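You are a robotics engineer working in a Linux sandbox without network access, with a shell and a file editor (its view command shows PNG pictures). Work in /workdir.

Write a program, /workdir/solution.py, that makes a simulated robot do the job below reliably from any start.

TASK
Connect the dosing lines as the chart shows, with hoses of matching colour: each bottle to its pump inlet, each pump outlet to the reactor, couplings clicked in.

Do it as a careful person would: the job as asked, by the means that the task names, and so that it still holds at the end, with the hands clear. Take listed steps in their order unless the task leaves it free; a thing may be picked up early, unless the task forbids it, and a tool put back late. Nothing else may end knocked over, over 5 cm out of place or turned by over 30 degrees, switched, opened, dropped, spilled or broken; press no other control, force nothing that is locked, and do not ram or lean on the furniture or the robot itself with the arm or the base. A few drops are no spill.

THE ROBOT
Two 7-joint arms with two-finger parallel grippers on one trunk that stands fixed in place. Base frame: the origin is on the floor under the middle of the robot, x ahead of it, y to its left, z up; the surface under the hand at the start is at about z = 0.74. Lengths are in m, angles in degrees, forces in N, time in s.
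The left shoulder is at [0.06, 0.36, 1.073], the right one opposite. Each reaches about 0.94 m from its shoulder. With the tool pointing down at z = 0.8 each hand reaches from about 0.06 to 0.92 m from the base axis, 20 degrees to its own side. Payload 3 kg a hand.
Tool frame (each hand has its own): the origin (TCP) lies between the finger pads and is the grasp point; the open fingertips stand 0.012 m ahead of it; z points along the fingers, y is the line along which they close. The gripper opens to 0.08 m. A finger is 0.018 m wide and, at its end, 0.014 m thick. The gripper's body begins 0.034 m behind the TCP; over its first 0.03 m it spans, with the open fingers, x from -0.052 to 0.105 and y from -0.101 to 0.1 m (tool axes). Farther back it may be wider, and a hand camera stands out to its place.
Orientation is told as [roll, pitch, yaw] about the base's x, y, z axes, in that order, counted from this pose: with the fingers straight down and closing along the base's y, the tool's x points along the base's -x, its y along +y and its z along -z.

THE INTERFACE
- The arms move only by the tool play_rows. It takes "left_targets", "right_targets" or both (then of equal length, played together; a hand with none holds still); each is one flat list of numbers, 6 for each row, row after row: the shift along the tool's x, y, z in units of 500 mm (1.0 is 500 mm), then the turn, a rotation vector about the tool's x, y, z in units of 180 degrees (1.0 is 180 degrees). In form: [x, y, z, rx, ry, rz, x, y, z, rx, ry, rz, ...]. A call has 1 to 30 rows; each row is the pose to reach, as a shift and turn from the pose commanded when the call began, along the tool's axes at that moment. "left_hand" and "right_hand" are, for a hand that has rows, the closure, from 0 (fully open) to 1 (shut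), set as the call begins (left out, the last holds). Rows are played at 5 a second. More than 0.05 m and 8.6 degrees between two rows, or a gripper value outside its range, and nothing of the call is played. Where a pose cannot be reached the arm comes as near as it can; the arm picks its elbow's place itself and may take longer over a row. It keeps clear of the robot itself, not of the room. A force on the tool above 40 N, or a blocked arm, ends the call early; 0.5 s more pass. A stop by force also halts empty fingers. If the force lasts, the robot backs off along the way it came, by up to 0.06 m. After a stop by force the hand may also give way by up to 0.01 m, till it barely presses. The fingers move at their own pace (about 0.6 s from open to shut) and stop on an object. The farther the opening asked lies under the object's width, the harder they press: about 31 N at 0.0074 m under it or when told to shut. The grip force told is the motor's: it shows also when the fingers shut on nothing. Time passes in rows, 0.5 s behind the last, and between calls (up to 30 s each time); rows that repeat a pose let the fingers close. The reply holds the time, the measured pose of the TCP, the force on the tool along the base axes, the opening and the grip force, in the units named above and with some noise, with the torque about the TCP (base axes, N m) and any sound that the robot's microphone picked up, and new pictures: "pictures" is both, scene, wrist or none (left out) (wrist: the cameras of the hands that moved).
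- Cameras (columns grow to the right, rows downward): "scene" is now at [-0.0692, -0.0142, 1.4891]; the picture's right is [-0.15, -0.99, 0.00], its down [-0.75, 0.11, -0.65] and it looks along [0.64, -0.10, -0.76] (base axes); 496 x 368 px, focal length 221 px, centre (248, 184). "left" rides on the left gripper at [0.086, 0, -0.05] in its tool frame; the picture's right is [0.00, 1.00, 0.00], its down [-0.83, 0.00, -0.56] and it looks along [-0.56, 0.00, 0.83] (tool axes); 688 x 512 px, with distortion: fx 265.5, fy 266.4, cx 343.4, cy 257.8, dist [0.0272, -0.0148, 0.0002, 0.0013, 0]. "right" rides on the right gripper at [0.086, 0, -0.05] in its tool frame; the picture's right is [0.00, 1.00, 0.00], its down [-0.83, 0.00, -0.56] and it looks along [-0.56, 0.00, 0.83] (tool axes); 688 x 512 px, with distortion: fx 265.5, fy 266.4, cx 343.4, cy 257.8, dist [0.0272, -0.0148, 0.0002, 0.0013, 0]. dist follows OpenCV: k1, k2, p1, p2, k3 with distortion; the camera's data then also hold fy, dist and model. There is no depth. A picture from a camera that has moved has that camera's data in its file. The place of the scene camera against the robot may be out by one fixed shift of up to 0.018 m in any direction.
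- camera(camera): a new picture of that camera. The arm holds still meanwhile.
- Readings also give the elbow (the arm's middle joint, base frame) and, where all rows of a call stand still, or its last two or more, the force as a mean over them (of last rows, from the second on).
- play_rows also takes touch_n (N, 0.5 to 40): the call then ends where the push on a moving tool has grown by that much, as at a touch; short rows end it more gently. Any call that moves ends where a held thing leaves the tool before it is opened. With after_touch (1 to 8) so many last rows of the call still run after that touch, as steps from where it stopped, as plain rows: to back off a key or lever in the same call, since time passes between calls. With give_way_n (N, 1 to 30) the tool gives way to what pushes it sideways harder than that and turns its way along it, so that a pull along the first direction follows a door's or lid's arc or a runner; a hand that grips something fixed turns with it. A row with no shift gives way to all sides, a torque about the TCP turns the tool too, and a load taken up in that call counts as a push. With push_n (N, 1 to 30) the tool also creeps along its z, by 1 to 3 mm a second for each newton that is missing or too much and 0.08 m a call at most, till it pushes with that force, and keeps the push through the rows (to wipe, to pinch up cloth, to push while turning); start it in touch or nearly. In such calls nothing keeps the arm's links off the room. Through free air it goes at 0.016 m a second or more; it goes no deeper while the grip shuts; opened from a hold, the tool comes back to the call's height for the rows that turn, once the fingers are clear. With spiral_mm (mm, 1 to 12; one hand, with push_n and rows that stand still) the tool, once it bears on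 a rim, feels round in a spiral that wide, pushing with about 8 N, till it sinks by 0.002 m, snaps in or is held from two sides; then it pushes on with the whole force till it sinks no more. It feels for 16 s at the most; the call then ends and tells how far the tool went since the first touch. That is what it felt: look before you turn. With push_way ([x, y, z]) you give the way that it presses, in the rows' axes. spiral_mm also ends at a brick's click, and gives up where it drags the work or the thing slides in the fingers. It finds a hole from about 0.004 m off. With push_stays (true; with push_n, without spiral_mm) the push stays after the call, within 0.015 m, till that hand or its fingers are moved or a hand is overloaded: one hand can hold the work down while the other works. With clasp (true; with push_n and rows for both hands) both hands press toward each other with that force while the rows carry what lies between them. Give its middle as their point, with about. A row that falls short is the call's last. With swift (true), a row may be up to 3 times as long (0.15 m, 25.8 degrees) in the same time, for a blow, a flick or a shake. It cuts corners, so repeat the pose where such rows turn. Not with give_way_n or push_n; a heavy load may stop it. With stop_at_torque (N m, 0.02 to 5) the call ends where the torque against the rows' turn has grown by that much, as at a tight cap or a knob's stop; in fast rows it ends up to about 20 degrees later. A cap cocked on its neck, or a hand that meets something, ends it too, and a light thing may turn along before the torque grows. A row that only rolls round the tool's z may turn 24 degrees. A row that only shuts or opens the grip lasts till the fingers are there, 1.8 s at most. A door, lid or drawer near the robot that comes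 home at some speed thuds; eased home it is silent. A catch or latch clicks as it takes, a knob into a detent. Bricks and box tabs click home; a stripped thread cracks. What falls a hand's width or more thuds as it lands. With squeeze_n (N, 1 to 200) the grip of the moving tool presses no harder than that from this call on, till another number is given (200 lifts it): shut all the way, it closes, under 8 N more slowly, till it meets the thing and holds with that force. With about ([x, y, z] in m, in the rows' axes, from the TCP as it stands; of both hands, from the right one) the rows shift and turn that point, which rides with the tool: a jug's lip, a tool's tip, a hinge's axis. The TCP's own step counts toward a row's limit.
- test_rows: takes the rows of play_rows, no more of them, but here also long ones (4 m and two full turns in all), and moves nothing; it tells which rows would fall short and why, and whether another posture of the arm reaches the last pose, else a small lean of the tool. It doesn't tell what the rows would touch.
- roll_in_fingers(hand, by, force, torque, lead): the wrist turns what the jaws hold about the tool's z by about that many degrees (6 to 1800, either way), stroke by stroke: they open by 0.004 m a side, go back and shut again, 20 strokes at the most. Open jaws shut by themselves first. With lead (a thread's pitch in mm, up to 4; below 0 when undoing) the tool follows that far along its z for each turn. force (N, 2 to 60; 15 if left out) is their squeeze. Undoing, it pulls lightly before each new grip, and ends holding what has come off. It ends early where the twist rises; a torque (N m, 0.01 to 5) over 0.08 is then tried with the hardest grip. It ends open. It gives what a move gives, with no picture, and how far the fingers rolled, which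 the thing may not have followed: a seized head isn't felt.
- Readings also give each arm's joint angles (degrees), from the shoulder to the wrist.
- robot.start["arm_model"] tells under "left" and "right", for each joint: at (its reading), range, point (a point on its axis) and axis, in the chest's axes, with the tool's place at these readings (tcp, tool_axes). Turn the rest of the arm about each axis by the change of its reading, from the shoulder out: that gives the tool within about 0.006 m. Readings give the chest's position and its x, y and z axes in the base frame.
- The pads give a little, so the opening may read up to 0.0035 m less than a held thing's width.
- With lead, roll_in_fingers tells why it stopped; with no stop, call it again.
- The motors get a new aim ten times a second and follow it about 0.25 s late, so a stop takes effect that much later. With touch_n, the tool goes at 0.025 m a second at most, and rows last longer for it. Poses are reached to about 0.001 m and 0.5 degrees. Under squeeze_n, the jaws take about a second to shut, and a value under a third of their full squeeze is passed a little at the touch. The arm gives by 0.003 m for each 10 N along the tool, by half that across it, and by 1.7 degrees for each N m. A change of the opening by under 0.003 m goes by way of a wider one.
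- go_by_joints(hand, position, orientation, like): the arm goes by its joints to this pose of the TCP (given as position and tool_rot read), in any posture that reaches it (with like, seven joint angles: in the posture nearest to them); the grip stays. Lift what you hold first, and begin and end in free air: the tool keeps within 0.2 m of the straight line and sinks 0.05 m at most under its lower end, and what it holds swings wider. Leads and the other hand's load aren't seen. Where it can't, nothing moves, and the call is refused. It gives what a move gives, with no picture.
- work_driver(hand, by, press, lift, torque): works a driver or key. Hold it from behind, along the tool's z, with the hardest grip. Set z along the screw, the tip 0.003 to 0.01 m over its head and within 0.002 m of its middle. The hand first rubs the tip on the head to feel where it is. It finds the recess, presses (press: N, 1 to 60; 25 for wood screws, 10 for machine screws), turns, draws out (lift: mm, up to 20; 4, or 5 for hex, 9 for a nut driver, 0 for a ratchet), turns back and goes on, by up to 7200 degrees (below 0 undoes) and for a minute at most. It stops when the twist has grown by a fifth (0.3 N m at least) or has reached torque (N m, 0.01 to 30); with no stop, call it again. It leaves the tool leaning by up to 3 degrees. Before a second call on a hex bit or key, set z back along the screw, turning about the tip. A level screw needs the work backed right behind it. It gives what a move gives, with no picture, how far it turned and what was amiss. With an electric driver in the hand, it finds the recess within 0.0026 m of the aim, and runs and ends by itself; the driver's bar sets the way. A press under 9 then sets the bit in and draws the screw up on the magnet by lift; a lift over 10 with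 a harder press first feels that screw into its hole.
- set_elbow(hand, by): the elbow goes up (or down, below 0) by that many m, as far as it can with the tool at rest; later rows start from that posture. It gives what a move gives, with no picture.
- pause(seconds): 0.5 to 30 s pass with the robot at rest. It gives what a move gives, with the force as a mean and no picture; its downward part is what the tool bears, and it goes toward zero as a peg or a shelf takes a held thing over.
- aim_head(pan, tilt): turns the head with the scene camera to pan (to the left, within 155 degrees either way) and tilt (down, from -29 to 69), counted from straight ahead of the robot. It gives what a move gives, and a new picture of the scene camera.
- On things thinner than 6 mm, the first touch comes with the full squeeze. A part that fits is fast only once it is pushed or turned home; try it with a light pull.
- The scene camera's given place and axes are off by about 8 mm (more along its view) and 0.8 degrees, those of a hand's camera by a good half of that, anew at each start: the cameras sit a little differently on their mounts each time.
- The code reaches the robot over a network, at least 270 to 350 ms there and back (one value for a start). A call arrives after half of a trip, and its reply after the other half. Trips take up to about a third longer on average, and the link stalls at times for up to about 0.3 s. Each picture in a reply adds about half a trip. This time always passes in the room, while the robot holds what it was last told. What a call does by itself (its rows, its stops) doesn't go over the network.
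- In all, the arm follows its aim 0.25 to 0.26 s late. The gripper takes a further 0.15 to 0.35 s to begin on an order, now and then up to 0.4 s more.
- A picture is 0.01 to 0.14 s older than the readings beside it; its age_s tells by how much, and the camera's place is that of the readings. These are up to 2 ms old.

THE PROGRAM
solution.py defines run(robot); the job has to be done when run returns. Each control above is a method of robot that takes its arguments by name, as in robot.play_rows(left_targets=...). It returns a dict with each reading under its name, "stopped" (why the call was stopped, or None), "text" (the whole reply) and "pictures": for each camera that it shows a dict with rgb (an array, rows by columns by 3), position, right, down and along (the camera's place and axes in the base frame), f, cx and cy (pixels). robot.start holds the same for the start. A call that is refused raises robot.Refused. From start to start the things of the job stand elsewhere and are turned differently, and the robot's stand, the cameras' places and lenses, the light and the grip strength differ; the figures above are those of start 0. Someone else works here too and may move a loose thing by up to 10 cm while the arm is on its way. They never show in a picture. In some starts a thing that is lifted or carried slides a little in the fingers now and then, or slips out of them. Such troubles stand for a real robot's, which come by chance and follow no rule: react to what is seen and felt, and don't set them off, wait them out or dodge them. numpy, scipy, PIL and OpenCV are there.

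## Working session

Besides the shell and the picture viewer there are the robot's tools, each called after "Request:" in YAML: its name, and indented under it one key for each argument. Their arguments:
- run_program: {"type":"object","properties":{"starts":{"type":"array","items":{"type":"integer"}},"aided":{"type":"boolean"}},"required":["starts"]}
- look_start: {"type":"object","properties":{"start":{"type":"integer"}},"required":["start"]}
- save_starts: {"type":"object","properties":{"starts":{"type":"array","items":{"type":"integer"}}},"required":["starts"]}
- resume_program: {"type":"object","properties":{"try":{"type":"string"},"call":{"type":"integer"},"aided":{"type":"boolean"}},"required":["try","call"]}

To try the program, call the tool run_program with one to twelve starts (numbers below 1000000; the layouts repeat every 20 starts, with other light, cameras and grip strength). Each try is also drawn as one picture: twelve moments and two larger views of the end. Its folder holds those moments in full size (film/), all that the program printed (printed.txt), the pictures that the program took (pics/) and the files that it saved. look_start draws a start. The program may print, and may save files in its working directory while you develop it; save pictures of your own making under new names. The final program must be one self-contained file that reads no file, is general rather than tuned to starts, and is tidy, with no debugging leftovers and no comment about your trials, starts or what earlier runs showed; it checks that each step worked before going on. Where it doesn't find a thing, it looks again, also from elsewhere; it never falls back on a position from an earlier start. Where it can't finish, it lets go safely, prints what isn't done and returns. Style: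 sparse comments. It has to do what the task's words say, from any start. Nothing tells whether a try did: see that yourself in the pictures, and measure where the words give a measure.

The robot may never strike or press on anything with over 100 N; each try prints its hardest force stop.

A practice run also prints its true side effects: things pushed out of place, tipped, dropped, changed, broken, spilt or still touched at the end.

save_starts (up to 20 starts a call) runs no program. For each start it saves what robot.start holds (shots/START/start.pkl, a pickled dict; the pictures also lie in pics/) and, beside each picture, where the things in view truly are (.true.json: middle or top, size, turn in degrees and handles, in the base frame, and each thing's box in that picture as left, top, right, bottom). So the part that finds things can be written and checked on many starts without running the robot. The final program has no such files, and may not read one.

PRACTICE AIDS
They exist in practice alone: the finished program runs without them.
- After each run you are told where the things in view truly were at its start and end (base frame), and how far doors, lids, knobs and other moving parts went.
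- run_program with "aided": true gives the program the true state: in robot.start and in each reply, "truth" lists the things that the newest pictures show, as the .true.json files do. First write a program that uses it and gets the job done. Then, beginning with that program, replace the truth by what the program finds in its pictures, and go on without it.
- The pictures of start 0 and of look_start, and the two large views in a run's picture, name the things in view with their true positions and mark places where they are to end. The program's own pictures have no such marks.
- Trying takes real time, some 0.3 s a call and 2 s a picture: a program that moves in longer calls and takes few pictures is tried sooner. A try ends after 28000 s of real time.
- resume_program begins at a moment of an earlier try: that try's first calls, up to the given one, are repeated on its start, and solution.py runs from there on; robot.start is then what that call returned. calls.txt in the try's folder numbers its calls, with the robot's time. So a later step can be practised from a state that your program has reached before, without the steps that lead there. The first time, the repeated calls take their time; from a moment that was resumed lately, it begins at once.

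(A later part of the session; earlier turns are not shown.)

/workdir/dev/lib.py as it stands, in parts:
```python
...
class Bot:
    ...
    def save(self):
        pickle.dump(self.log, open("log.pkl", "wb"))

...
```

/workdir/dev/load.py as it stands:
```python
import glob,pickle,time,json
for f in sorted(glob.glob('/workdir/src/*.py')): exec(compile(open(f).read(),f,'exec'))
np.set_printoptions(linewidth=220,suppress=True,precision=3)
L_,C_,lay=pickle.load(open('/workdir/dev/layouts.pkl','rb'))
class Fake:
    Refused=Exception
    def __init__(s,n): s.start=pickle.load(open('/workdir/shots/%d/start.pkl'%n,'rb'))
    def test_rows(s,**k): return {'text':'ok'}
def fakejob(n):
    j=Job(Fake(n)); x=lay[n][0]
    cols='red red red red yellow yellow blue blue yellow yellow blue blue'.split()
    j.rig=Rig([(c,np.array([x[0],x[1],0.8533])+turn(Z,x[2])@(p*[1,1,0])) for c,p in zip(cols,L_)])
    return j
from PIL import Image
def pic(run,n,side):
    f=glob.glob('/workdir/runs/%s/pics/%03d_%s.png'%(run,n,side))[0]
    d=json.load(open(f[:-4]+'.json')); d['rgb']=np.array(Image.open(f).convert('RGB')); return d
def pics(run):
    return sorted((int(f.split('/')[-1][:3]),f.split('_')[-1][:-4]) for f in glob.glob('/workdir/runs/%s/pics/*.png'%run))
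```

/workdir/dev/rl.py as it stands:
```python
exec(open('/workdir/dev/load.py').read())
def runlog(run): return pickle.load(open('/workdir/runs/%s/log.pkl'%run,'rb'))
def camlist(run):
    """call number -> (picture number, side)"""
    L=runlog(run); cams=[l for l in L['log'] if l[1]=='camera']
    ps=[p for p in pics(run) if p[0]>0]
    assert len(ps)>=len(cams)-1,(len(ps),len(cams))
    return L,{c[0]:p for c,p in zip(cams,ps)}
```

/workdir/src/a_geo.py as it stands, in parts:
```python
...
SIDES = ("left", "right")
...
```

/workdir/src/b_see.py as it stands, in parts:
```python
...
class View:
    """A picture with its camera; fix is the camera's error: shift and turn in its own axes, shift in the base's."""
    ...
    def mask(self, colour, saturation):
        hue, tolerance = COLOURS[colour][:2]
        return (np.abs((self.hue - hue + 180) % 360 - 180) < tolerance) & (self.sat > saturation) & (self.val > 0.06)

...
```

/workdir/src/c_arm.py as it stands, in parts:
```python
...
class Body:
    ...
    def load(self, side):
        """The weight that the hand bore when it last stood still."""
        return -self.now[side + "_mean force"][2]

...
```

View /tmp/m.png

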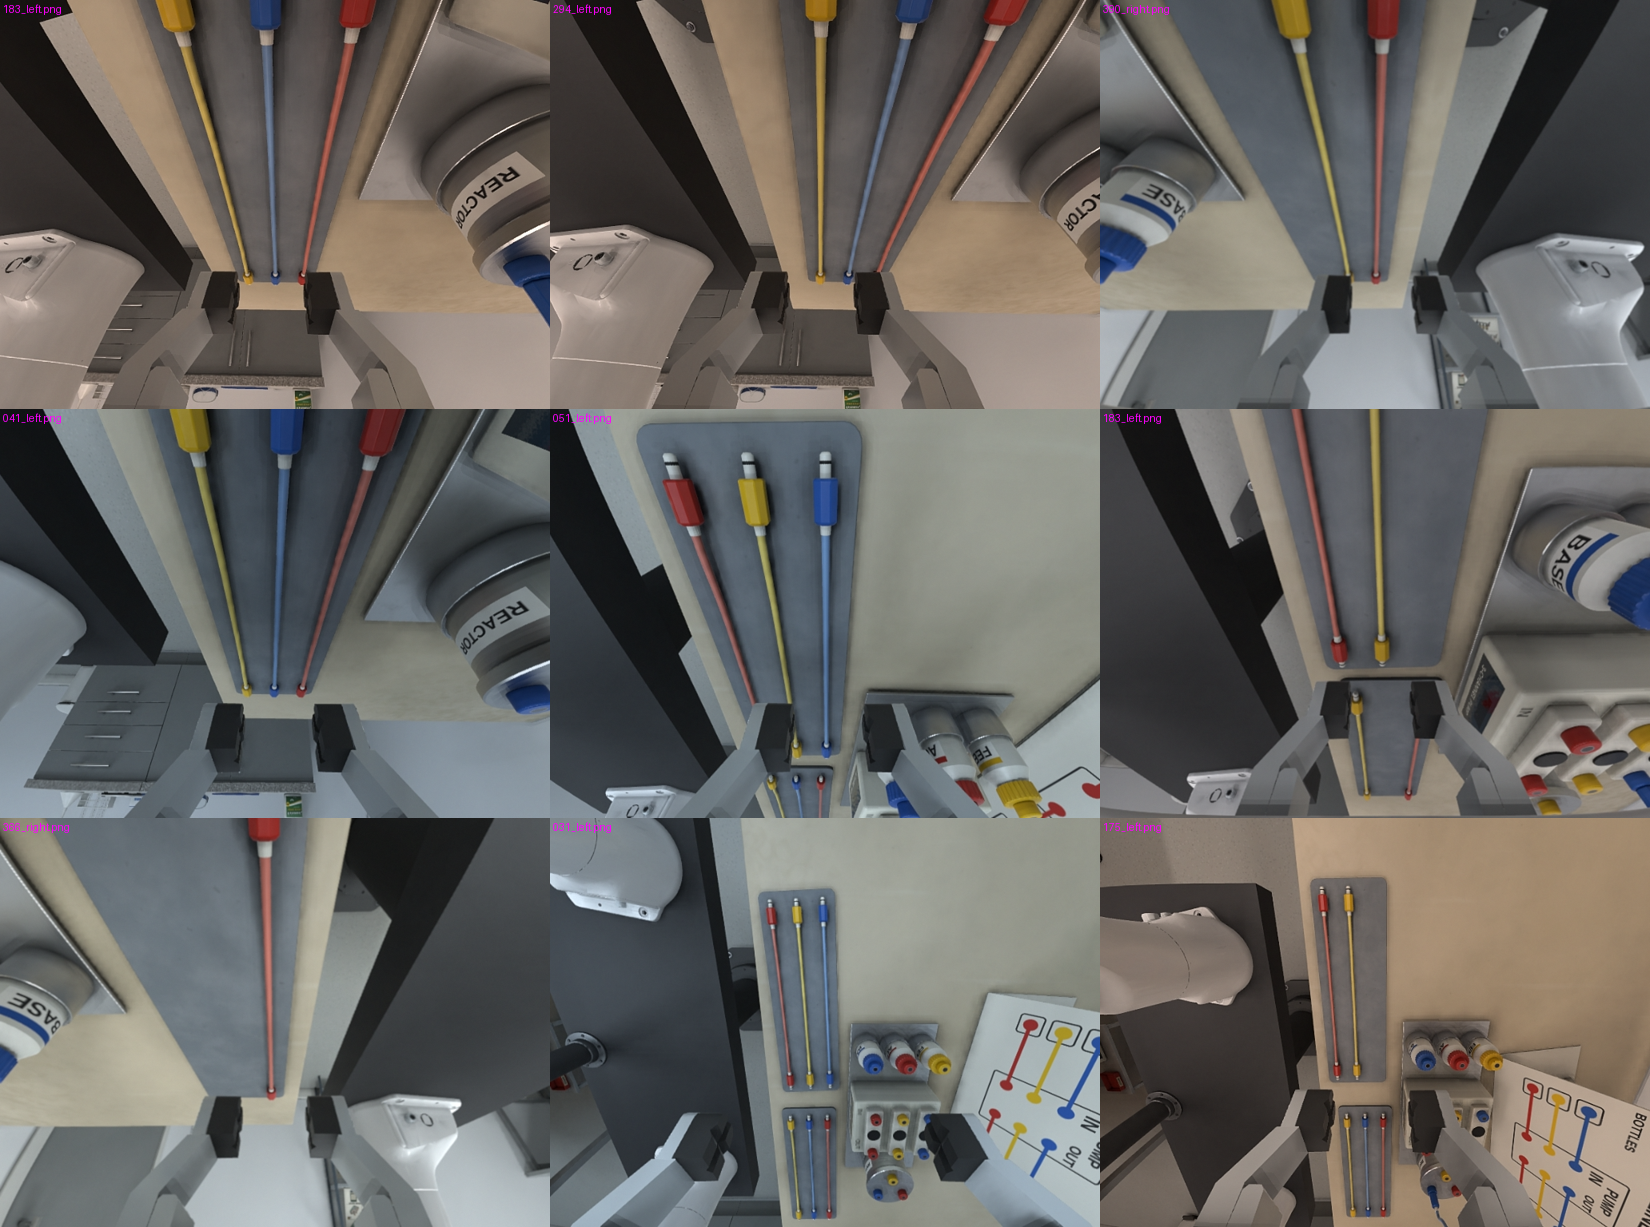

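```bash
cd /workdir; python3 - <<'EOF'
exec(open('/workdir/dev/rl.py').read())
j=fakejob(4)
for s in SIDES: print(j.body.arms[s].low, j.body.arms[s].high, j.body.arms[s].points)
print(len(lay), lay[0])
t=json.load(open(glob.glob('/workdir/shots/4/pics/*scene.true.json')[0] if glob.glob('/workdir/shots/4/pics/*scene.true.json') else glob.glob('/workdir/shots/4/**/*.true.json',recursive=True)[0]))
print(type(t))
for k in (t if isinstance(t,list) else t['things']): print({a:b for a,b in k.items() if a not in('box',)})
EOF
```

```text
[-164.  -99. -164.    6. -164.  -33. -209.] [164.  99. 164. 174. 164. 179. 119.] [[ 0.06   0.36   1.073]
 [ 0.06   0.36   1.073]
 [-0.068  0.35   1.362]
 [ 0.007  0.353  1.395]
 [ 0.38   0.372  1.272]
 [ 0.38   0.372  1.272]
 [ 0.468  0.376  1.165]]
[-164.  -99. -164.    6. -164.  -33. -209.] [164.  99. 164. 174. 164. 179. 119.] [[ 0.06  -0.36   1.073]
 [ 0.06  -0.36   1.073]
 [ 0.029 -0.377  1.387]
 [ 0.097 -0.331  1.396]
 [ 0.405 -0.127  1.263]
 [ 0.405 -0.127  1.263]
 [ 0.479 -0.079  1.156]]
20 (array([ 0.649, -0.139,  1.407]), [{'name': 'red hose', 'centre': [0.404, 0.118, 0.75], 'corners': [[0.397, -0.037, 0.754], [0.397, -0.037, 0.754], [0.41, 0.272, 0.754], [0.41, 0.272, 0.754]], 'top_z': 0.754, 'box': [517, 26, 705, 51]}, {'name': 'yellow hose', 'centre': [0.451, 0.116, 0.75], 'corners': [[0.444, -0.039, 0.754], [0.444, -0.039, 0.754], [0.457, 0.27, 0.754], [0.457, 0.27, 0.754]], 'top_z': 0.754, 'box': [503, 74, 709, 94]}, {'name': 'blue hose', 'centre': [0.498, 0.114, 0.75], 'corners': [[0.491, -0.041, 0.754], [0.491, -0.041, 0.754], [0.504, 0.269, 0.754], [0.504, 0.269, 0.754]], 'top_z': 0.754, 'box': [491, 115, 701, 131]}, {'name': 'yellow hose', 'centre': [0.402, -0.371, 0.75], 'corners': [[0.397, -0.526, 0.754], [0.397, -0.526, 0.754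], [0.406, -0.216, 0.754], [0.406, -0.216, 0.754]], 'top_z': 0.754, 'box': [104, 28, 364, 45]}, {'name': 'blue hose', 'centre': [0.449, -0.372, 0.75], 'corners': [[0.444, -0.527, 0.754], [0.444, -0.527, 0.754], [0.453, -0.217, 0.754], [0.453, -0.217, 0.754]], 'top_z': 0.754, 'box': [121, 77, 361, 89]}, {'name': 'red hose', 'centre': [0.496, -0.374, 0.75], 'corners': [[0.491, -0.529, 0.754], [0.491, -0.529, 0.754], [0.5, -0.219, 0.754], [0.5, -0.219, 0.754]], 'top_z': 0.754, 'box': [136, 118, 359, 129]}])
<class 'dict'>
{'name': 'red hose', 'centre': [0.293, 0.249, 0.75], 'corners': [[0.296, 0.404, 0.754], [0.289, 0.094, 0.754], [0.289, 0.094, 0.754], [0.296, 0.404, 0.754]], 'top_z': 0.754}
{'name': 'red coupling', 'centre': [0.296, 0.429, 0.754], 'size': [0.016, 0.016, 0.04], 'yaw': 133.0, 'tilt': 90, 'foot_top_z': [0.746, 0.762]}
{'name': 'red coupling', 'centre': [0.289, 0.069, 0.754], 'size': [0.016, 0.016, 0.04], 'yaw': 131.0, 'tilt': 90, 'foot_top_z': [0.746, 0.762]}
{'name': 'yellow hose', 'centre': [0.34, 0.248, 0.75], 'corners': [[0.343, 0.403, 0.754], [0.336, 0.093, 0.754], [0.336, 0.093, 0.754], [0.343, 0.403, 0.754]], 'top_z': 0.754}
{'name': 'yellow coupling', 'centre': [0.343, 0.428, 0.754], 'size': [0.016, 0.016, 0.04], 'yaw': 133.0, 'tilt': 90, 'foot_top_z': [0.746, 0.762]}
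{'name': 'yellow coupling', 'centre': [0.336, 0.068, 0.754], 'size': [0.016, 0.016, 0.04], 'yaw': 131.0, 'tilt': 90, 'foot_top_z': [0.746, 0.762]}
{'name': 'blue hose', 'centre': [0.387, 0.247, 0.75], 'corners': [[0.39, 0.402, 0.754], [0.383, 0.092, 0.754], [0.383, 0.092, 0.754], [0.39, 0.402, 0.754]], 'top_z': 0.754}
{'name': 'blue coupling', 'centre': [0.39, 0.427, 0.754], 'size': [0.016, 0.016, 0.04], 'yaw': 133.0, 'tilt': 90, 'foot_top_z': [0.746, 0.762]}
{'name': 'blue coupling', 'centre': [0.383, 0.067, 0.754], 'size': [0.016, 0.016, 0.04], 'yaw': 131.0, 'tilt': 90, 'foot_top_z': [0.746, 0.762]}
{'name': 'yellow hose', 'centre': [0.303, -0.205, 0.75], 'corners': [[0.303, -0.05, 0.754], [0.303, -0.36, 0.754], [0.303, -0.36, 0.754], [0.303, -0.05, 0.754]], 'top_z': 0.754}
{'name': 'yellow coupling', 'centre': [0.303, -0.025, 0.754], 'size': [0.016, 0.016, 0.04], 'yaw': 135.0, 'tilt': 90, 'foot_top_z': [0.746, 0.762]}
{'name': 'yellow coupling', 'centre': [0.303, -0.385, 0.754], 'size': [0.016, 0.016, 0.04], 'yaw': 132.0, 'tilt': 90, 'foot_top_z': [0.746, 0.762]}
{'name': 'blue hose', 'centre': [0.35, -0.205, 0.75], 'corners': [[0.35, -0.05, 0.754], [0.35, -0.36, 0.754], [0.35, -0.36, 0.754], [0.35, -0.05, 0.754]], 'top_z': 0.754}
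{'name': 'blue coupling', 'centre': [0.35, -0.025, 0.754], 'size': [0.016, 0.016, 0.04], 'yaw': 135.0, 'tilt': 90, 'foot_top_z': [0.746, 0.762]}
{'name': 'blue coupling', 'centre': [0.35, -0.385, 0.754], 'size': [0.016, 0.016, 0.04], 'yaw': 132.0, 'tilt': 90, 'foot_top_z': [0.746, 0.762]}
{'name': 'red hose', 'centre': [0.397, -0.205, 0.75], 'corners': [[0.397, -0.05, 0.754], [0.397, -0.36, 0.754], [0.397, -0.36, 0.754], [0.397, -0.05, 0.754]], 'top_z': 0.754}
```

```bash
cd /workdir; python3 - <<'EOF'
exec(open('/workdir/dev/rl.py').read())
t=json.load(open(glob.glob('/workdir/shots/4/pics/*scene.true.json')[0]))
print(t.keys())
for k in t['things']:
    if 'hose' not in k['name'] and 'coupling' not in k['name']: print({a:b for a,b in k.items() if a not in('box',)})
for n in range(20):
    print(n, lay[n][0], [(h['name'][0],h['corners'][0][:2],h['corners'][2][:2]) for h in lay[n][1] if h['name'][0]=='y'])
EOF
sed -n '/#26 /,/#68 /p' runs/019_start1/printed.txt | cut -c1-220 | head -5;  sed -n '/#56 /,/#143 /p' runs/019_start1/printed.txt | cut -c1-260
```

```text
dict_keys(['time_s', 'things'])
0 [ 0.649 -0.139  1.407] [('y', [0.444, -0.039], [0.457, 0.27]), ('y', [0.397, -0.526], [0.406, -0.216])]
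1 [0.546 0.013 0.706] [('y', [0.333, 0.44], [0.337, 0.13]), ('y', [0.307, -0.063], [0.31, -0.373])]
2 [ 0.554 -0.033 -0.179] [('y', [0.338, 0.059], [0.349, 0.369]), ('y', [0.299, -0.094], [0.294, -0.404])]
3 [0.538 0.01  1.005] [('y', [0.354, 0.401], [0.349, 0.091]), ('y', [0.285, -0.074], [0.302, -0.384])]
4 [ 0.536 -0.013 -0.568] [('y', [0.343, 0.403], [0.336, 0.093]), ('y', [0.303, -0.05], [0.303, -0.36])]
5 [ 0.537 -0.025 -0.252] [('y', [0.339, 0.051], [0.35, 0.36]), ('y', [0.298, -0.132], [0.303, -0.442])]
6 [ 0.544 -0.035  0.332] [('y', [0.35, 0.35], [0.35, 0.04]), ('y', [0.288, -0.424], [0.299, -0.114])]
7 [ 0.54  -0.206  0.456] [('y', [0.34, -0.097], [0.348, 0.213]), ('y', [0.283, -0.243], [0.295, -0.553])]
8 [ 0.534 -0.171  1.153] [('y', [0.338, 0.212], [0.335, -0.098]), ('y', [0.293, -0.259], [0.288, -0.569])]
9 [0.538 0.016 0.407] [('y', [0.33, 0.403], [0.337, 0.093]), ('y', [0.303, -0.05], [0.303, -0.36])]
10 [ 0.539 -0.128  0.1  ] [('y', [0.343, 0.251], [0.354, -0.059]), ('y', [0.303, -0.2], [0.303, -0.51])]
11 [ 0.542  0.011 -1.204] [('y', [0.34, 0.436], [0.345, 0.126]), ('y', [0.279, -0.029], [0.278, -0.339])]
12 [0.536 0.025 0.135] [('y', [0.348, 0.403], [0.352, 0.093]), ('y', [0.296, -0.054], [0.304, -0.364])]
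13 [ 0.534 -0.027  0.102] [('y', [0.345, 0.358], [0.337, 0.048]), ('y', [0.287, -0.12], [0.294, -0.43])]
14 [ 0.537 -0.155  0.135] [('y', [0.331, 0.257], [0.345, -0.053]), ('y', [0.294, -0.225], [0.3, -0.535])]
15 [ 0.598 -0.029 -0.147] [('y', [0.393, 0.356], [0.386, 0.046]), ('y', [0.353, -0.1], [0.353, -0.41])]
16 [ 0.592 -0.1    0.682] [('y', [0.381, 0.008], [0.395, 0.318]), ('y', [0.349, -0.135], [0.348, -0.445])]
17 [ 0.63  -0.083  0.103] [('y', [0.445, 0.34], [0.441, 0.03]), ('y', [0.39, -0.134], [0.384, -0.444])]
18 [ 0.596  0.016 -0.19 ] [('y', [0.387, 0.416], [0.397, 0.106]), ('y', [0.353, -0.05], [0.353, -0.36])]
19 [0.535 0.019 0.108] [('y', [0.329, 0.415], [0.333, 0.105]), ('y', [0.29, -0.066], [0.287, -0.376])]
    pick #26 [([0.38, 0.469], 37), ([0.364, -0.403], 77), ([0.353, -0.028], 77), ([0.385, 0.104], 27)] ('left', array([0.3803, 0.4687, 0.75  ]), (0.06, 0))
  #27 56.0 work/pick l [0.382 0.377 0.876] q[ 15 -15 -22 170 -14  25 -82] F[0 0 0] g0.0279 r [ 0.451 -0.348  1.15 ] q[ 16 -31 -12 137  -7  74 -82] F[ 0 -1  1] g0.0801   
  #29 58.9 work/pick l [0.381 0.377 0.766] q[   5   15    0  165   31    0 -114] F[0 0 0] g0.0279   
  #30 60.8 work/pick l [0.382 0.377 0.758] q[   2   17    3  164   31   -2 -115] F[-1  0  1] g0.0279  TOUCH 
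  #31 61.9 work/pick l [0.38  0.377 0.759] q[   2   17    3  165   31   -2 -115] F[0 0 0] g0.0279   
  #56 106.7 work/hand_over l [ 0.404 -0.053  1.064] q[ 75 -12 -22 143  61  13 -79] F[0 0 1] g0.0152   
    held #57 left s 0.0276 out 0.0089 slant 44.1 err [-0.5  0.1 -1.4] true tilt 2 q [0.5] seen 0.0112 41.8
  #58 111.4 work/carry l [ 0.422 -0.071  0.936] q[  76   10  -24  134  107   19 -122] F[0 0 0] g0.0152 r [ 0.422 -0.237  1.056] q[ 48 -45 -44 162  20  39 -84] F[0 0 0] g0.0150   
    held #59 left s 0.0248 out 0.0305 slant 52.5 err [  4.7 -17.6  -1.9] true tilt 2 q [0.47 0.53 0.72 0.49] seen 0.0305 52.5
  #60 115.0 work/back_out l [ 0.402 -0.055  1.029] q[  73   -7  -23  141   73   23 -100] F[-1  0  0] g0.0152 r [ 0.403 -0.237  1.074] q[ 44 -50 -39 164  18  42 -81] F[0 0 1] g0.0150   
  #61 117.8 work/let_go l [ 0.402 -0.054  1.03 ] q[  73   -8  -23  141   73   23 -100] F[0 0 0] g0.0480   
  #62 119.4 work/let_go l [0.403 0.046 1.078] q[ 64 -27 -26 153  49  28 -86] F[0 0 0] g0.0480   
the coupling has slid in the left hand
  #63 121.2 hand_over/rise r [ 0.401 -0.24   1.199] q[ 41 -54 -30 150  17  59 -69] F[-1  0  0] g0.0150   
  #64 123.3 work/hand_over r [ 0.401 -0.137  1.311] q[ 49 -45 -20 134  21  60 -55] F[1 0 0] g0.0150   
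    posture [ 41. -55. -13. 166.  31.  39. -64.] 8
  #65 124.5 go/rise l [0.403 0.045 1.109] q[ 60 -30 -22 151  44  31 -80] F[1 0 0] g0.0480   
  #66 126.3 hand_over/go~ l [0.349 0.142 1.135] q[ 41 -55 -13 166  31  39 -64] F[-1 -1  0] g0.0480   
  #67 128.5 work/hand_over l [0.372 0.054 1.074] q[ 61 -33 -17 161  47  17 -73] F[0 0 1] g0.0480   
    sight #68 [ 0.4063 -0.0612  1.0338] tilt 0.0 err [ 0.3  0.8 -1.2] true tilt 1 q 0.97
  #69 131.4 work/hand_over l [ 0.394 -0.015  1.058] q[ 74 -18 -22 150  60  12 -80] F[0 0 0] g0.0480   
    sight #70 [ 0.4065 -0.0618  1.0335] tilt 0.0 err [ 0.5  0.2 -1.5] true tilt 1 q 0.95
  #71 134.0 work/hand_over l [ 0.404 -0.054  1.058] q[ 76 -11 -23 143  63  12 -80] F[0 1 1] g0.0480   
    sight #73 [ 0.408  -0.0662  1.0327] tilt 0.0 err [ 2.  -3.2 -1.3] true tilt 1 q 0.79
  #74 136.8 work/hand_over l [ 0.406 -0.058  1.058] q[ 77 -10 -23 142  64  13 -82] F[0 0 0] g0.0480   
  #75 138.8 work/hand_over l [ 0.406 -0.058  1.058] q[ 77 -10 -23 142  64  13 -82] F[0 1 0] g0.0156   
    held #76 left s 0.0259 out 0.0080 slant 44.0 err [ 0.2  0.9 -1.2] true tilt 2 q [0.42 0.42 0.45 0.41] seen 0.0265 50.0
  #77 143.8 work/carry l [ 0.423 -0.073  0.934] q[  77   11  -24  133  106   19 -120] F[0 1 0] g0.0155 r [ 0.424 -0.235  1.052] q[ 48 -44 -43 162  22  38 -86] F[1 0 0] g0.0150   
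    held #78 left s 0.0258 out 0.0134 slant 44.5 err [ 1.1 -4.  -2. ] true tilt 2 q [0.44 0.43 0.45 0.4 ] seen 0.0269 49.7
    held #79 right s 0.0245 out 0.0070 slant 44.3 err [-0.1  0.7 -1.2] true tilt 1 q [0.61] seen 0.0072 43.7
  #80 147.9 work/carry l [ 0.555 -0.009  0.923] q[  81   30  -38  113  145   -2 -116] F[0 0 0] g0.0155 r [ 0.509 -0.204  1.006] q[  79  -26  -69  147   34   35 -102] F[0 0 1] g0.0150   
  #81 149.2 work/plug l [ 0.569 -0.016  0.922] q[  75   31  -32  109  141   -4 -114] F[1 0 1] g0.0155   
    held #82 left s 0.0232 out 0.0257 slant 38.5 err [16.8 -7.1  3.3] true tilt 2 q [0.45 0.47 0.46 0.53] seen 0.0257 38.5
  #83 152.2 plug/push_in l [ 0.574 -0.019  0.896] q[  56   32  -11  104  132  -12 -112] F[-1  0  0] g0.0155   
  #84 158.0 push_in/press l [ 0.57  -0.019  0.866] q[  70   37  -26  107  136   -4 -109] F[0 0 0] g0.0155  SANK [[-0.0041, 0.0006, -0.013]]
  #85 160.8 push_in l [ 0.57  -0.018  0.894] q[  65   33  -21  107  132   -8 -108] F[0 0 0] g0.0155   
no click
  #86 162.3 work/plug l [ 0.557 -0.011  0.92 ] q[  55   27   -8  109  128  -14 -109] F[0 1 0] g0.0155   
    held #87 left s 0.0234 out 0.0257 slant 38.5 err [16.5 -8.   2.1] true tilt 3 q [0.58] seen 0.0266 38.6
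  #88 164.9 plug/push_in l [ 0.576 -0.02   0.896] q[  54   32   -9  105  126  -12 -107] F[ 0  0 -1] g0.0155   
  #89 173.3 push_in/press l [ 0.57  -0.018  0.866] q[  70   37  -26  108  132   -3 -104] F[-1  0  1] g0.0152  SANK [[-0.0053, 0.002, -0.0132]]
  #90 176.2 push_in l [ 0.57  -0.018  0.895] q[  65   32  -20  108  127   -7 -102] F[0 1 0] g0.0152   
no click
  #91 177.6 work/plug l [ 0.558 -0.011  0.922] q[  55   27   -8  110  122  -13 -103] F[ 0  0 -1] g0.0152   
    held #92 left s 0.0235 out 0.0257 slant 38.5 err [16.3 -7.7  1.5] true tilt 2 q [0.58] seen 0.0270 37.8
  #93 180.3 plug/push_in l [ 0.575 -0.019  0.894] q[  56   32  -10  107  121  -11 -100] F[1 0 0] g0.0152   
  #94 186.8 push_in/press l [ 0.57  -0.018  0.866] q[  71   37  -27  108  129   -3 -100] F[-1  0  0] g0.0152  SANK [[-0.0043, 0.0013, -0.013]]
  #95 189.6 push_in l [ 0.571 -0.018  0.895] q[ 66  32 -20 109 123  -7 -98] F[0 0 0] g0.0152   
no click
  #96 193.4 work/back_out l [ 0.402 -0.053  1.025] q[ 64  -6 -13 141  60  23 -87] F[1 0 0] g0.0152 r [ 0.402 -0.238  1.075] q[ 43 -50 -39 164  19  42 -82] F[ 0 -1  0] g0.0149   
  #97 195.4 work/let_go l [ 0.403 -0.053  1.025] q[ 63  -6 -13 141  59  23 -86] F[0 0 0] g0.0481   
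  #98 197.1 work/let_go l [0.402 0.045 1.073] q[ 53 -24 -15 151  42  32 -79] F[1 0 1] g0.0481   
the coupling does not click in
  #99 198.9 hand_over/rise r [ 0.402 -0.236  1.2  ] q[ 41 -53 -30 150  18  58 -70] F[0 1 0] g0.0149   
  #100 200.7 work/hand_over r [ 0.401 -0.138  1.31 ] q[ 47 -44 -19 134  23  60 -57] F[0 0 1] g0.0149   
    posture [ 41. -55. -13. 166.  31.  39. -64.] 8
  #101 202.0 go/rise l [0.402 0.046 1.111] q[ 50 -28 -13 149  38  36 -74] F[ 0 -2  0] g0.0481   
  #102 203.8 hand_over/go~ l [0.349 0.141 1.135] q[ 41 -55 -13 166  31  38 -63] F[0 0 0] g0.0481   
  #103 206.0 work/hand_over l [0.371 0.054 1.075] q[ 61 -33 -17 161  46  17 -72] F[1 0 1] g0.0481   
    sight #104 [ 0.4108 -0.065   1.0286] tilt 0.0 err [-0.2  0.  -0.4] true tilt 1 q 0.98
  #105 209.9 work/hand_over r [ 0.39  -0.124  1.332] q[ 47 -44 -16 132  23  62 -54] F[-1  0  0] g0.0149   
    sight #106 [ 0.4042 -0.0581  1.0488] tilt 0.0 err [-0.8  1.9 -1.2] true tilt 3 q 0.96
  #107 212.8 work/hand_over l [ 0.392 -0.011  1.073] q[ 70 -20 -20 151  53  14 -75] F[ 1 -1  1] g0.0481   
    sight #108 [ 0.405  -0.0633  1.0492] tilt 0.0 err [ 0.  -3.3 -0.8] true tilt 3 q 0.86
  #109 215.5 work/hand_over l [ 0.403 -0.056  1.073] q[ 73 -13 -20 143  57  14 -75] F[ 0 -1  0] g0.0481   
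    sight #110 [ 0.4048 -0.0713  1.0477] tilt 0.0 err [ 0.8 -5.3 -1.3] true tilt 3 q 0.59
  #111 217.7 work/hand_over l [ 0.403 -0.063  1.073] q[ 74 -12 -20 142  59  13 -76] F[ 0 -1  0] g0.0481   
  #112 219.7 work/hand_over l [ 0.403 -0.063  1.073] q[ 74 -12 -20 142  59  13 -76] F[ 2  0 -1] g0.0152   
    held #113 left s 0.0281 out 0.0304 slant 42.9 err [  5.4 -19.   -2.5] true tilt 3 q [0.5  0.51 0.73 0.46] seen 0.0304 42.9
  #114 224.9 work/carry l [ 0.417 -0.051  0.937] q[  76    7  -24  137  103   19 -120] F[0 0 0] g0.0151 r [ 0.423 -0.238  1.052] q[ 47 -44 -42 162  22  38 -86] F[ 0 -1  0] g0.0149   
    held #115 left s 0.0284 out 0.0304 slant 42.9 err [  5.3 -19.   -3.4] true tilt 2 q [0.72] seen 0.0334 42.7
    held #116 right s 0.0245 out 0.0070 slant 44.3 err [ 0.   0.5 -1.7] true tilt 1 q [0.61] seen 0.0069 43.9
  #117 228.4 work/carry l [ 0.539 -0.004  0.926] q[  82   28  -38  115  144   -4 -117] F[ 0  0 -1] g0.0151 r [ 0.508 -0.202  1.008] q[  77  -24  -67  146   36   37 -103] F[0 0 0] g0.0148   
  #118 229.7 work/plug l [ 0.554 -0.009  0.925] q[  77   29  -33  112  142   -5 -115] F[0 1 1] g0.0151   
    held #119 left s 0.0284 out 0.0304 slant 42.9 err [18.2 -7.4 -2.7] true tilt 2 q [0.73] seen 0.0329 43.0
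  #120 232.3 plug/push_in l [ 0.57  -0.019  0.9  ] q[  72   34  -29  108  139   -4 -113] F[0 0 0] g0.0151   
  #121 241.8 push_in/press l [ 0.566 -0.021  0.867] q[  70   37  -26  107  135   -4 -107] F[0 1 1] g0.0151  SANK [[-0.0044, -0.002, -0.0128]]
  #122 244.8 push_in l [ 0.567 -0.02   0.9  ] q[  64   32  -18  107  130   -9 -106] F[0 0 0] g0.0151   
no click
  #123 246.2 work/plug l [ 0.553 -0.01   0.925] q[  79   29  -34  113  136   -4 -108] F[ 0 -1  0] g0.0151   
    held #124 left s 0.0282 out 0.0304 slant 42.9 err [17.7 -8.4 -3. ] true tilt 5 q [0.66] seen 0.0327 42.9
  #125 248.8 plug/push_in l [ 0.572 -0.018  0.9  ] q[  76   34  -32  109  134   -3 -106] F[0 1 0] g0.0151   
  #126 267.7 push_in/press l [ 0.567 -0.015  0.878] q[  81   38  -38  111  136    3 -104] F[-3 -1  8] g0.0145   [[-0.0049, 0.0032, -0.0008]]
  #127 270.3 push_in l [ 0.568 -0.013  0.896] q[  80   35  -36  112  132    0 -102] F[ 0 -1  0] g0.0144   
no click
  #128 271.7 work/plug l [ 0.553 -0.008  0.925] q[  82   30  -37  115  131   -3 -102] F[1 0 0] g0.0144   
    held #129 left s 0.0264 out 0.0117 slant 40.5 err [-0.9 -0.6 -1.2] true tilt 8 q [0.59] seen 0.0117 40.5
  #130 274.6 plug/push_in l [ 0.589 -0.026  0.899] q[ 63  34 -18 107 116  -8 -92] F[1 0 0] g0.0144   
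  #131 281.0 push_in/press l [ 0.586 -0.026  0.878] q[ 74  39 -31 107 127  -1 -96] F[2 0 0] g0.0144 snap SANK [[-0.0023, 0.0, -0.0122]]
  #132 283.0 plug/leave l [ 0.586 -0.026  0.878] q[ 74  39 -31 107 127  -1 -96] F[ 0  0 -1] g0.0325   
  #133 284.9 plug/leave l [ 0.543 -0.005  0.927] q[ 77  26 -30 117 123  -6 -96] F[ 1  0 -1] g0.0325   
  #134 287.3 plug/leave l [0.504 0.056 1.142] q[ 77 -18 -31 134 113  -6 -85] F[ 0 -1  0] g0.0325   
  #135 289.1 work/plug r [ 0.51  -0.183  0.921] q[ 109  -24  -96  146   48   26 -117] F[ 0 -1  0] g0.0148   
    held #136 right s 0.0240 out 0.0070 slant 44.3 err [ 0.4 -0.1 -1.5] true tilt 1 q [0.63] seen 0.0074 43.4
  #137 291.8 plug/push_in r [ 0.514 -0.165  0.897] q[ 120  -29 -104  144   46   21 -118] F[0 1 0] g0.0148   
  #138 296.2 push_in/press r [ 0.513 -0.166  0.876] q[ 123  -33 -108  144   44   18 -119] F[ 0  1 -1] g0.0148 snap SANK [[-0.0002, -0.0005, -0.0116]]
  #139 298.3 plug/leave r [ 0.513 -0.166  0.876] q[ 123  -33 -108  144   44   18 -119] F[0 2 0] g0.0319   
  #140 300.1 plug/leave r [ 0.508 -0.213  0.925] q[ 101  -23  -93  147   45   30 -118] F[0 0 0] g0.0319   
  #141 302.6 plug/leave r [ 0.501 -0.306  1.161] q[  56  -57  -59  154   50   33 -121] F[ 0 -1  1] g0.0319   
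LINE blue line on the left of the pump {'right': 160, 'left': 95} wall 02:40:34
  #142 307.1 home/go~ l [0.38  0.315 1.13 ] q[ 17 -41   0 147 -15  78 -70] F[ 0 -1  0] g0.0325   
  #143 309.9 home/go~ r [ 0.38  -0.286  1.13 ] q[ 18 -39   3 146 -13  79 -67] F[0 0 0] g0.0319   
```

```bash
cd /workdir; cat > dev/t30.py <<'EOF'
exec(open('/workdir/dev/rl.py').read())
run='019_start1'
L,m=camlist(run)
ims=[]
for n in (57,59,70,72,110,113):
    k,side=m[n]; p=pic(run,k,side); v=View(p,L['fix'][side])
    a=v.rgb[60:420,200:500]; mk=(v.mask('blue',0.3)[60:420,200:500,None]*np.ones(3)*255).astype(np.uint8)
    ims.append(np.vstack([a,mk]))
Image.fromarray(np.hstack(ims)).save('/tmp/m.png')
EOF
python3 dev/t30.py
```

```text
(no output)
```

View /tmp/m.png

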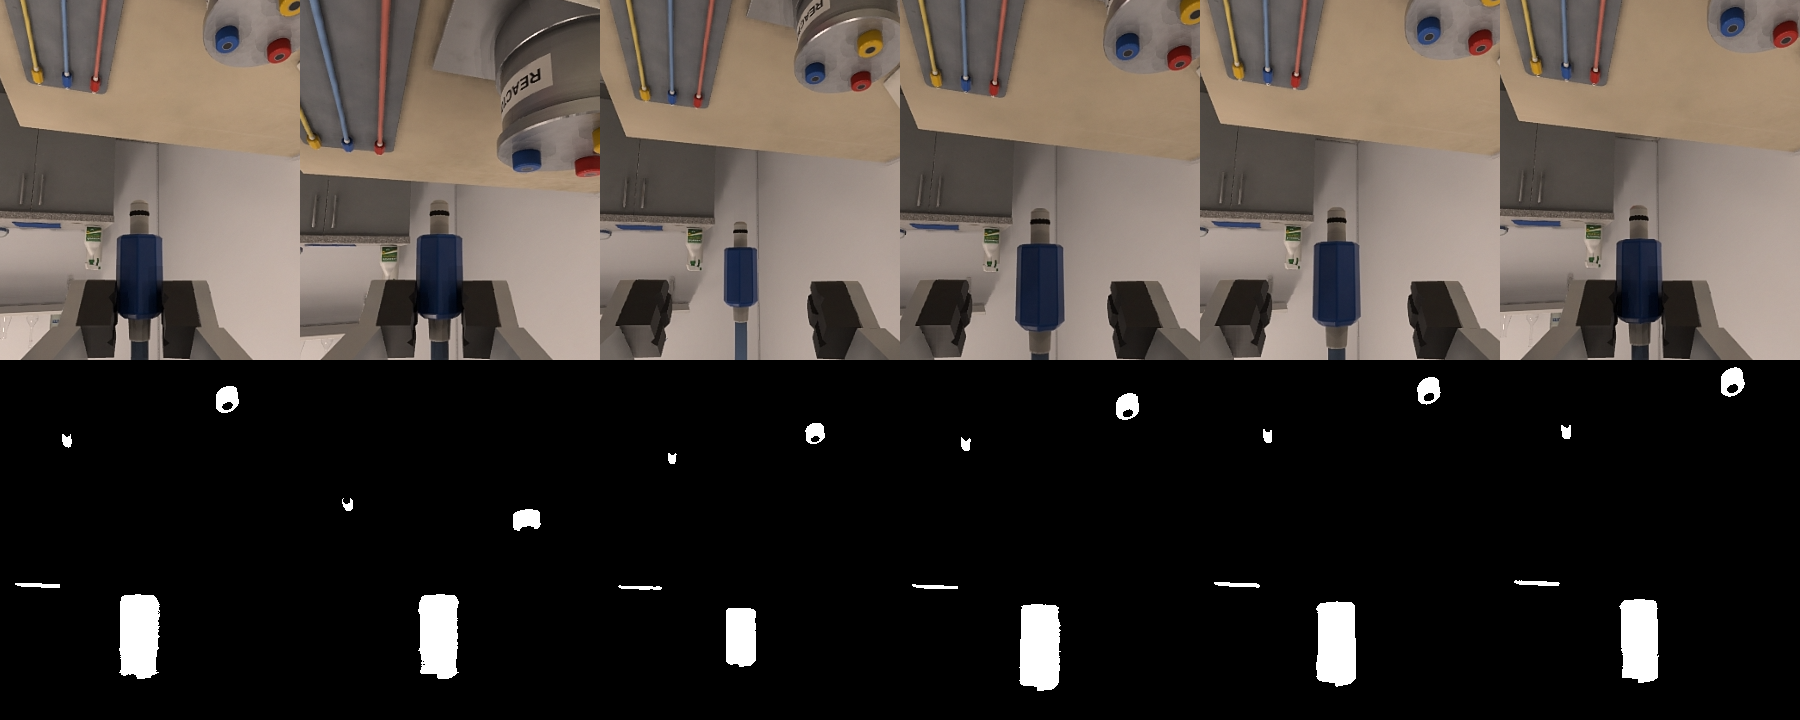

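```bash
cd /workdir; cat > dev/t31.py <<'EOF'
exec(open('/workdir/dev/rl.py').read())
ims=[]
for n in range(20):
    st=pickle.load(open('/workdir/shots/%d/start.pkl'%n,'rb'))
    for s in SIDES:
        a=np.asarray(st['pictures'][s]['rgb'])
        f=np.log(a.astype(np.float32)+2)
        ch=np.stack([f[...,0]-f[...,1],f[...,2]-f[...,1]],-1)
        fing=np.vstack([ch[440:500,120:170].reshape(-1,2),ch[440:500,520:570].reshape(-1,2)])
        ok=(a.max(2)>40)&(a.max(2)<245)
        c=ch[ok]; m=np.zeros(2)
        for r in (0.3,0.2,0.1,0.1,0.07,0.07): m=np.median(c[np.linalg.norm(c-m,axis=1)<r],0)
        print(n,s,np.median(fing,0),m,np.median(c,0), np.median(a))
        if n<12: ims.append(cv2.resize(a,None,fx=.42,fy=.42,interpolation=cv2.INTER_AREA))
Image.fromarray(np.vstack([np.hstack(ims[k:k+6]) for k in range(0,24,6)])).save('/tmp/m.png')
EOF
python3 dev/t31.py
```

```text
0 left [-0.006 -0.022] [ 0.    -0.028] [ 0.026 -0.073] 149.0
0 right [ 0.02  -0.021] [ 0.029 -0.02 ] [ 0.048 -0.062] 138.0
1 left [ 0.088 -0.069] [ 0.086 -0.069] [ 0.103 -0.097] 103.0
1 right [ 0.033 -0.035] [ 0.034 -0.044] [ 0.044 -0.08 ] 114.0
2 left [ 0.049 -0.085] [ 0.055 -0.098] [ 0.066 -0.128] 163.0
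2 right [-0.056 -0.022] [-0.04  -0.043] [-0.032 -0.064] 133.0
3 left [-0.02   0.022] [-0.009  0.009] [ 0.006 -0.023] 139.0
3 right [-0.034  0.033] [-0.028  0.038] [-0.011  0.   ] 125.0
4 left [ 0.   -0.04] [-0.005 -0.04 ] [ 0.01 -0.06] 132.0
4 right [-0.014 -0.022] [-0.006 -0.022] [ 0.009 -0.062] 163.0
5 left [-0.023  0.   ] [-0.013 -0.008] [ 0.    -0.034] 132.0
5 right [-0.044  0.028] [-0.032  0.024] [-0.017 -0.022] 138.0
6 left [0.005 0.017] [0.006 0.006] [ 0.018 -0.029] 170.0
6 right [-0.042  0.031] [-0.029  0.026] [-0.013 -0.019] 131.0
7 left [-0.069  0.07 ] [-0.043  0.046] [-0.027  0.008] 171.0
7 right [-0.032  0.087] [-0.017  0.081] [0.    0.053] 148.0
8 left [-0.017 -0.011] [-0.016 -0.016] [-0.008 -0.024] 132.0
8 right [-0.062  0.016] [-0.04  0.  ] [-0.023 -0.04 ] 165.0
9 left [-0.009  0.019] [0.    0.006] [ 0.022 -0.033] 135.0
9 right [-0.023  0.011] [-0.007  0.   ] [ 0.006 -0.035] 128.0
10 left [ 0.    -0.031] [ 0.02 -0.05] [ 0.031 -0.081] 129.0
10 right [ 0.02  -0.042] [ 0.031 -0.042] [ 0.046 -0.086] 133.0
11 left [ 0.029 -0.044] [ 0.036 -0.057] [ 0.047 -0.072] 141.0
11 right [ 0.048 -0.03 ] [ 0.058 -0.038] [ 0.071 -0.071] 150.0
12 left [ 0.02  -0.006] [ 0.027 -0.012] [ 0.039 -0.047] 137.0
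12 right [-0.006  0.012] [-0.006  0.01 ] [ 0.005 -0.031] 152.0
13 left [-0.023  0.   ] [-0.012 -0.008] [ 0.   -0.03] 131.0
13 right [-0.039  0.021] [-0.022  0.011] [-0.007 -0.031] 150.0
14 left [-0.113  0.077] [-0.097  0.062] [-0.069  0.016] 127.0
14 right [-0.042  0.   ] [-0.034  0.   ] [-0.019 -0.044] 124.0
15 left [ 0.022 -0.026] [ 0.029 -0.031] [ 0.042 -0.063] 130.0
15 right [ 0.041 -0.024] [ 0.058 -0.057] [ 0.068 -0.073] 130.0
16 left [-0.064  0.059] [-0.045  0.044] [-0.026  0.006] 114.0
16 right [-0.059  0.063] [-0.051  0.069] [-0.031  0.027] 133.0
17 left [-0.043  0.   ] [-0.043  0.   ] [-0.031 -0.019] 122.0
17 right [-0.019 -0.018] [-0.006 -0.019] [ 0.011 -0.054] 129.0
18 left [ 0.047 -0.027] [ 0.059 -0.041] [ 0.075 -0.073] 132.0
18 right [-0.013  0.012] [-0.006  0.013] [ 0.007 -0.022] 138.0
19 left [-0.039  0.032] [-0.034  0.012] [-0.018 -0.011] 128.0
19 right [-0.051  0.02 ] [-0.044  0.021] [-0.026 -0.02 ] 115.0
```

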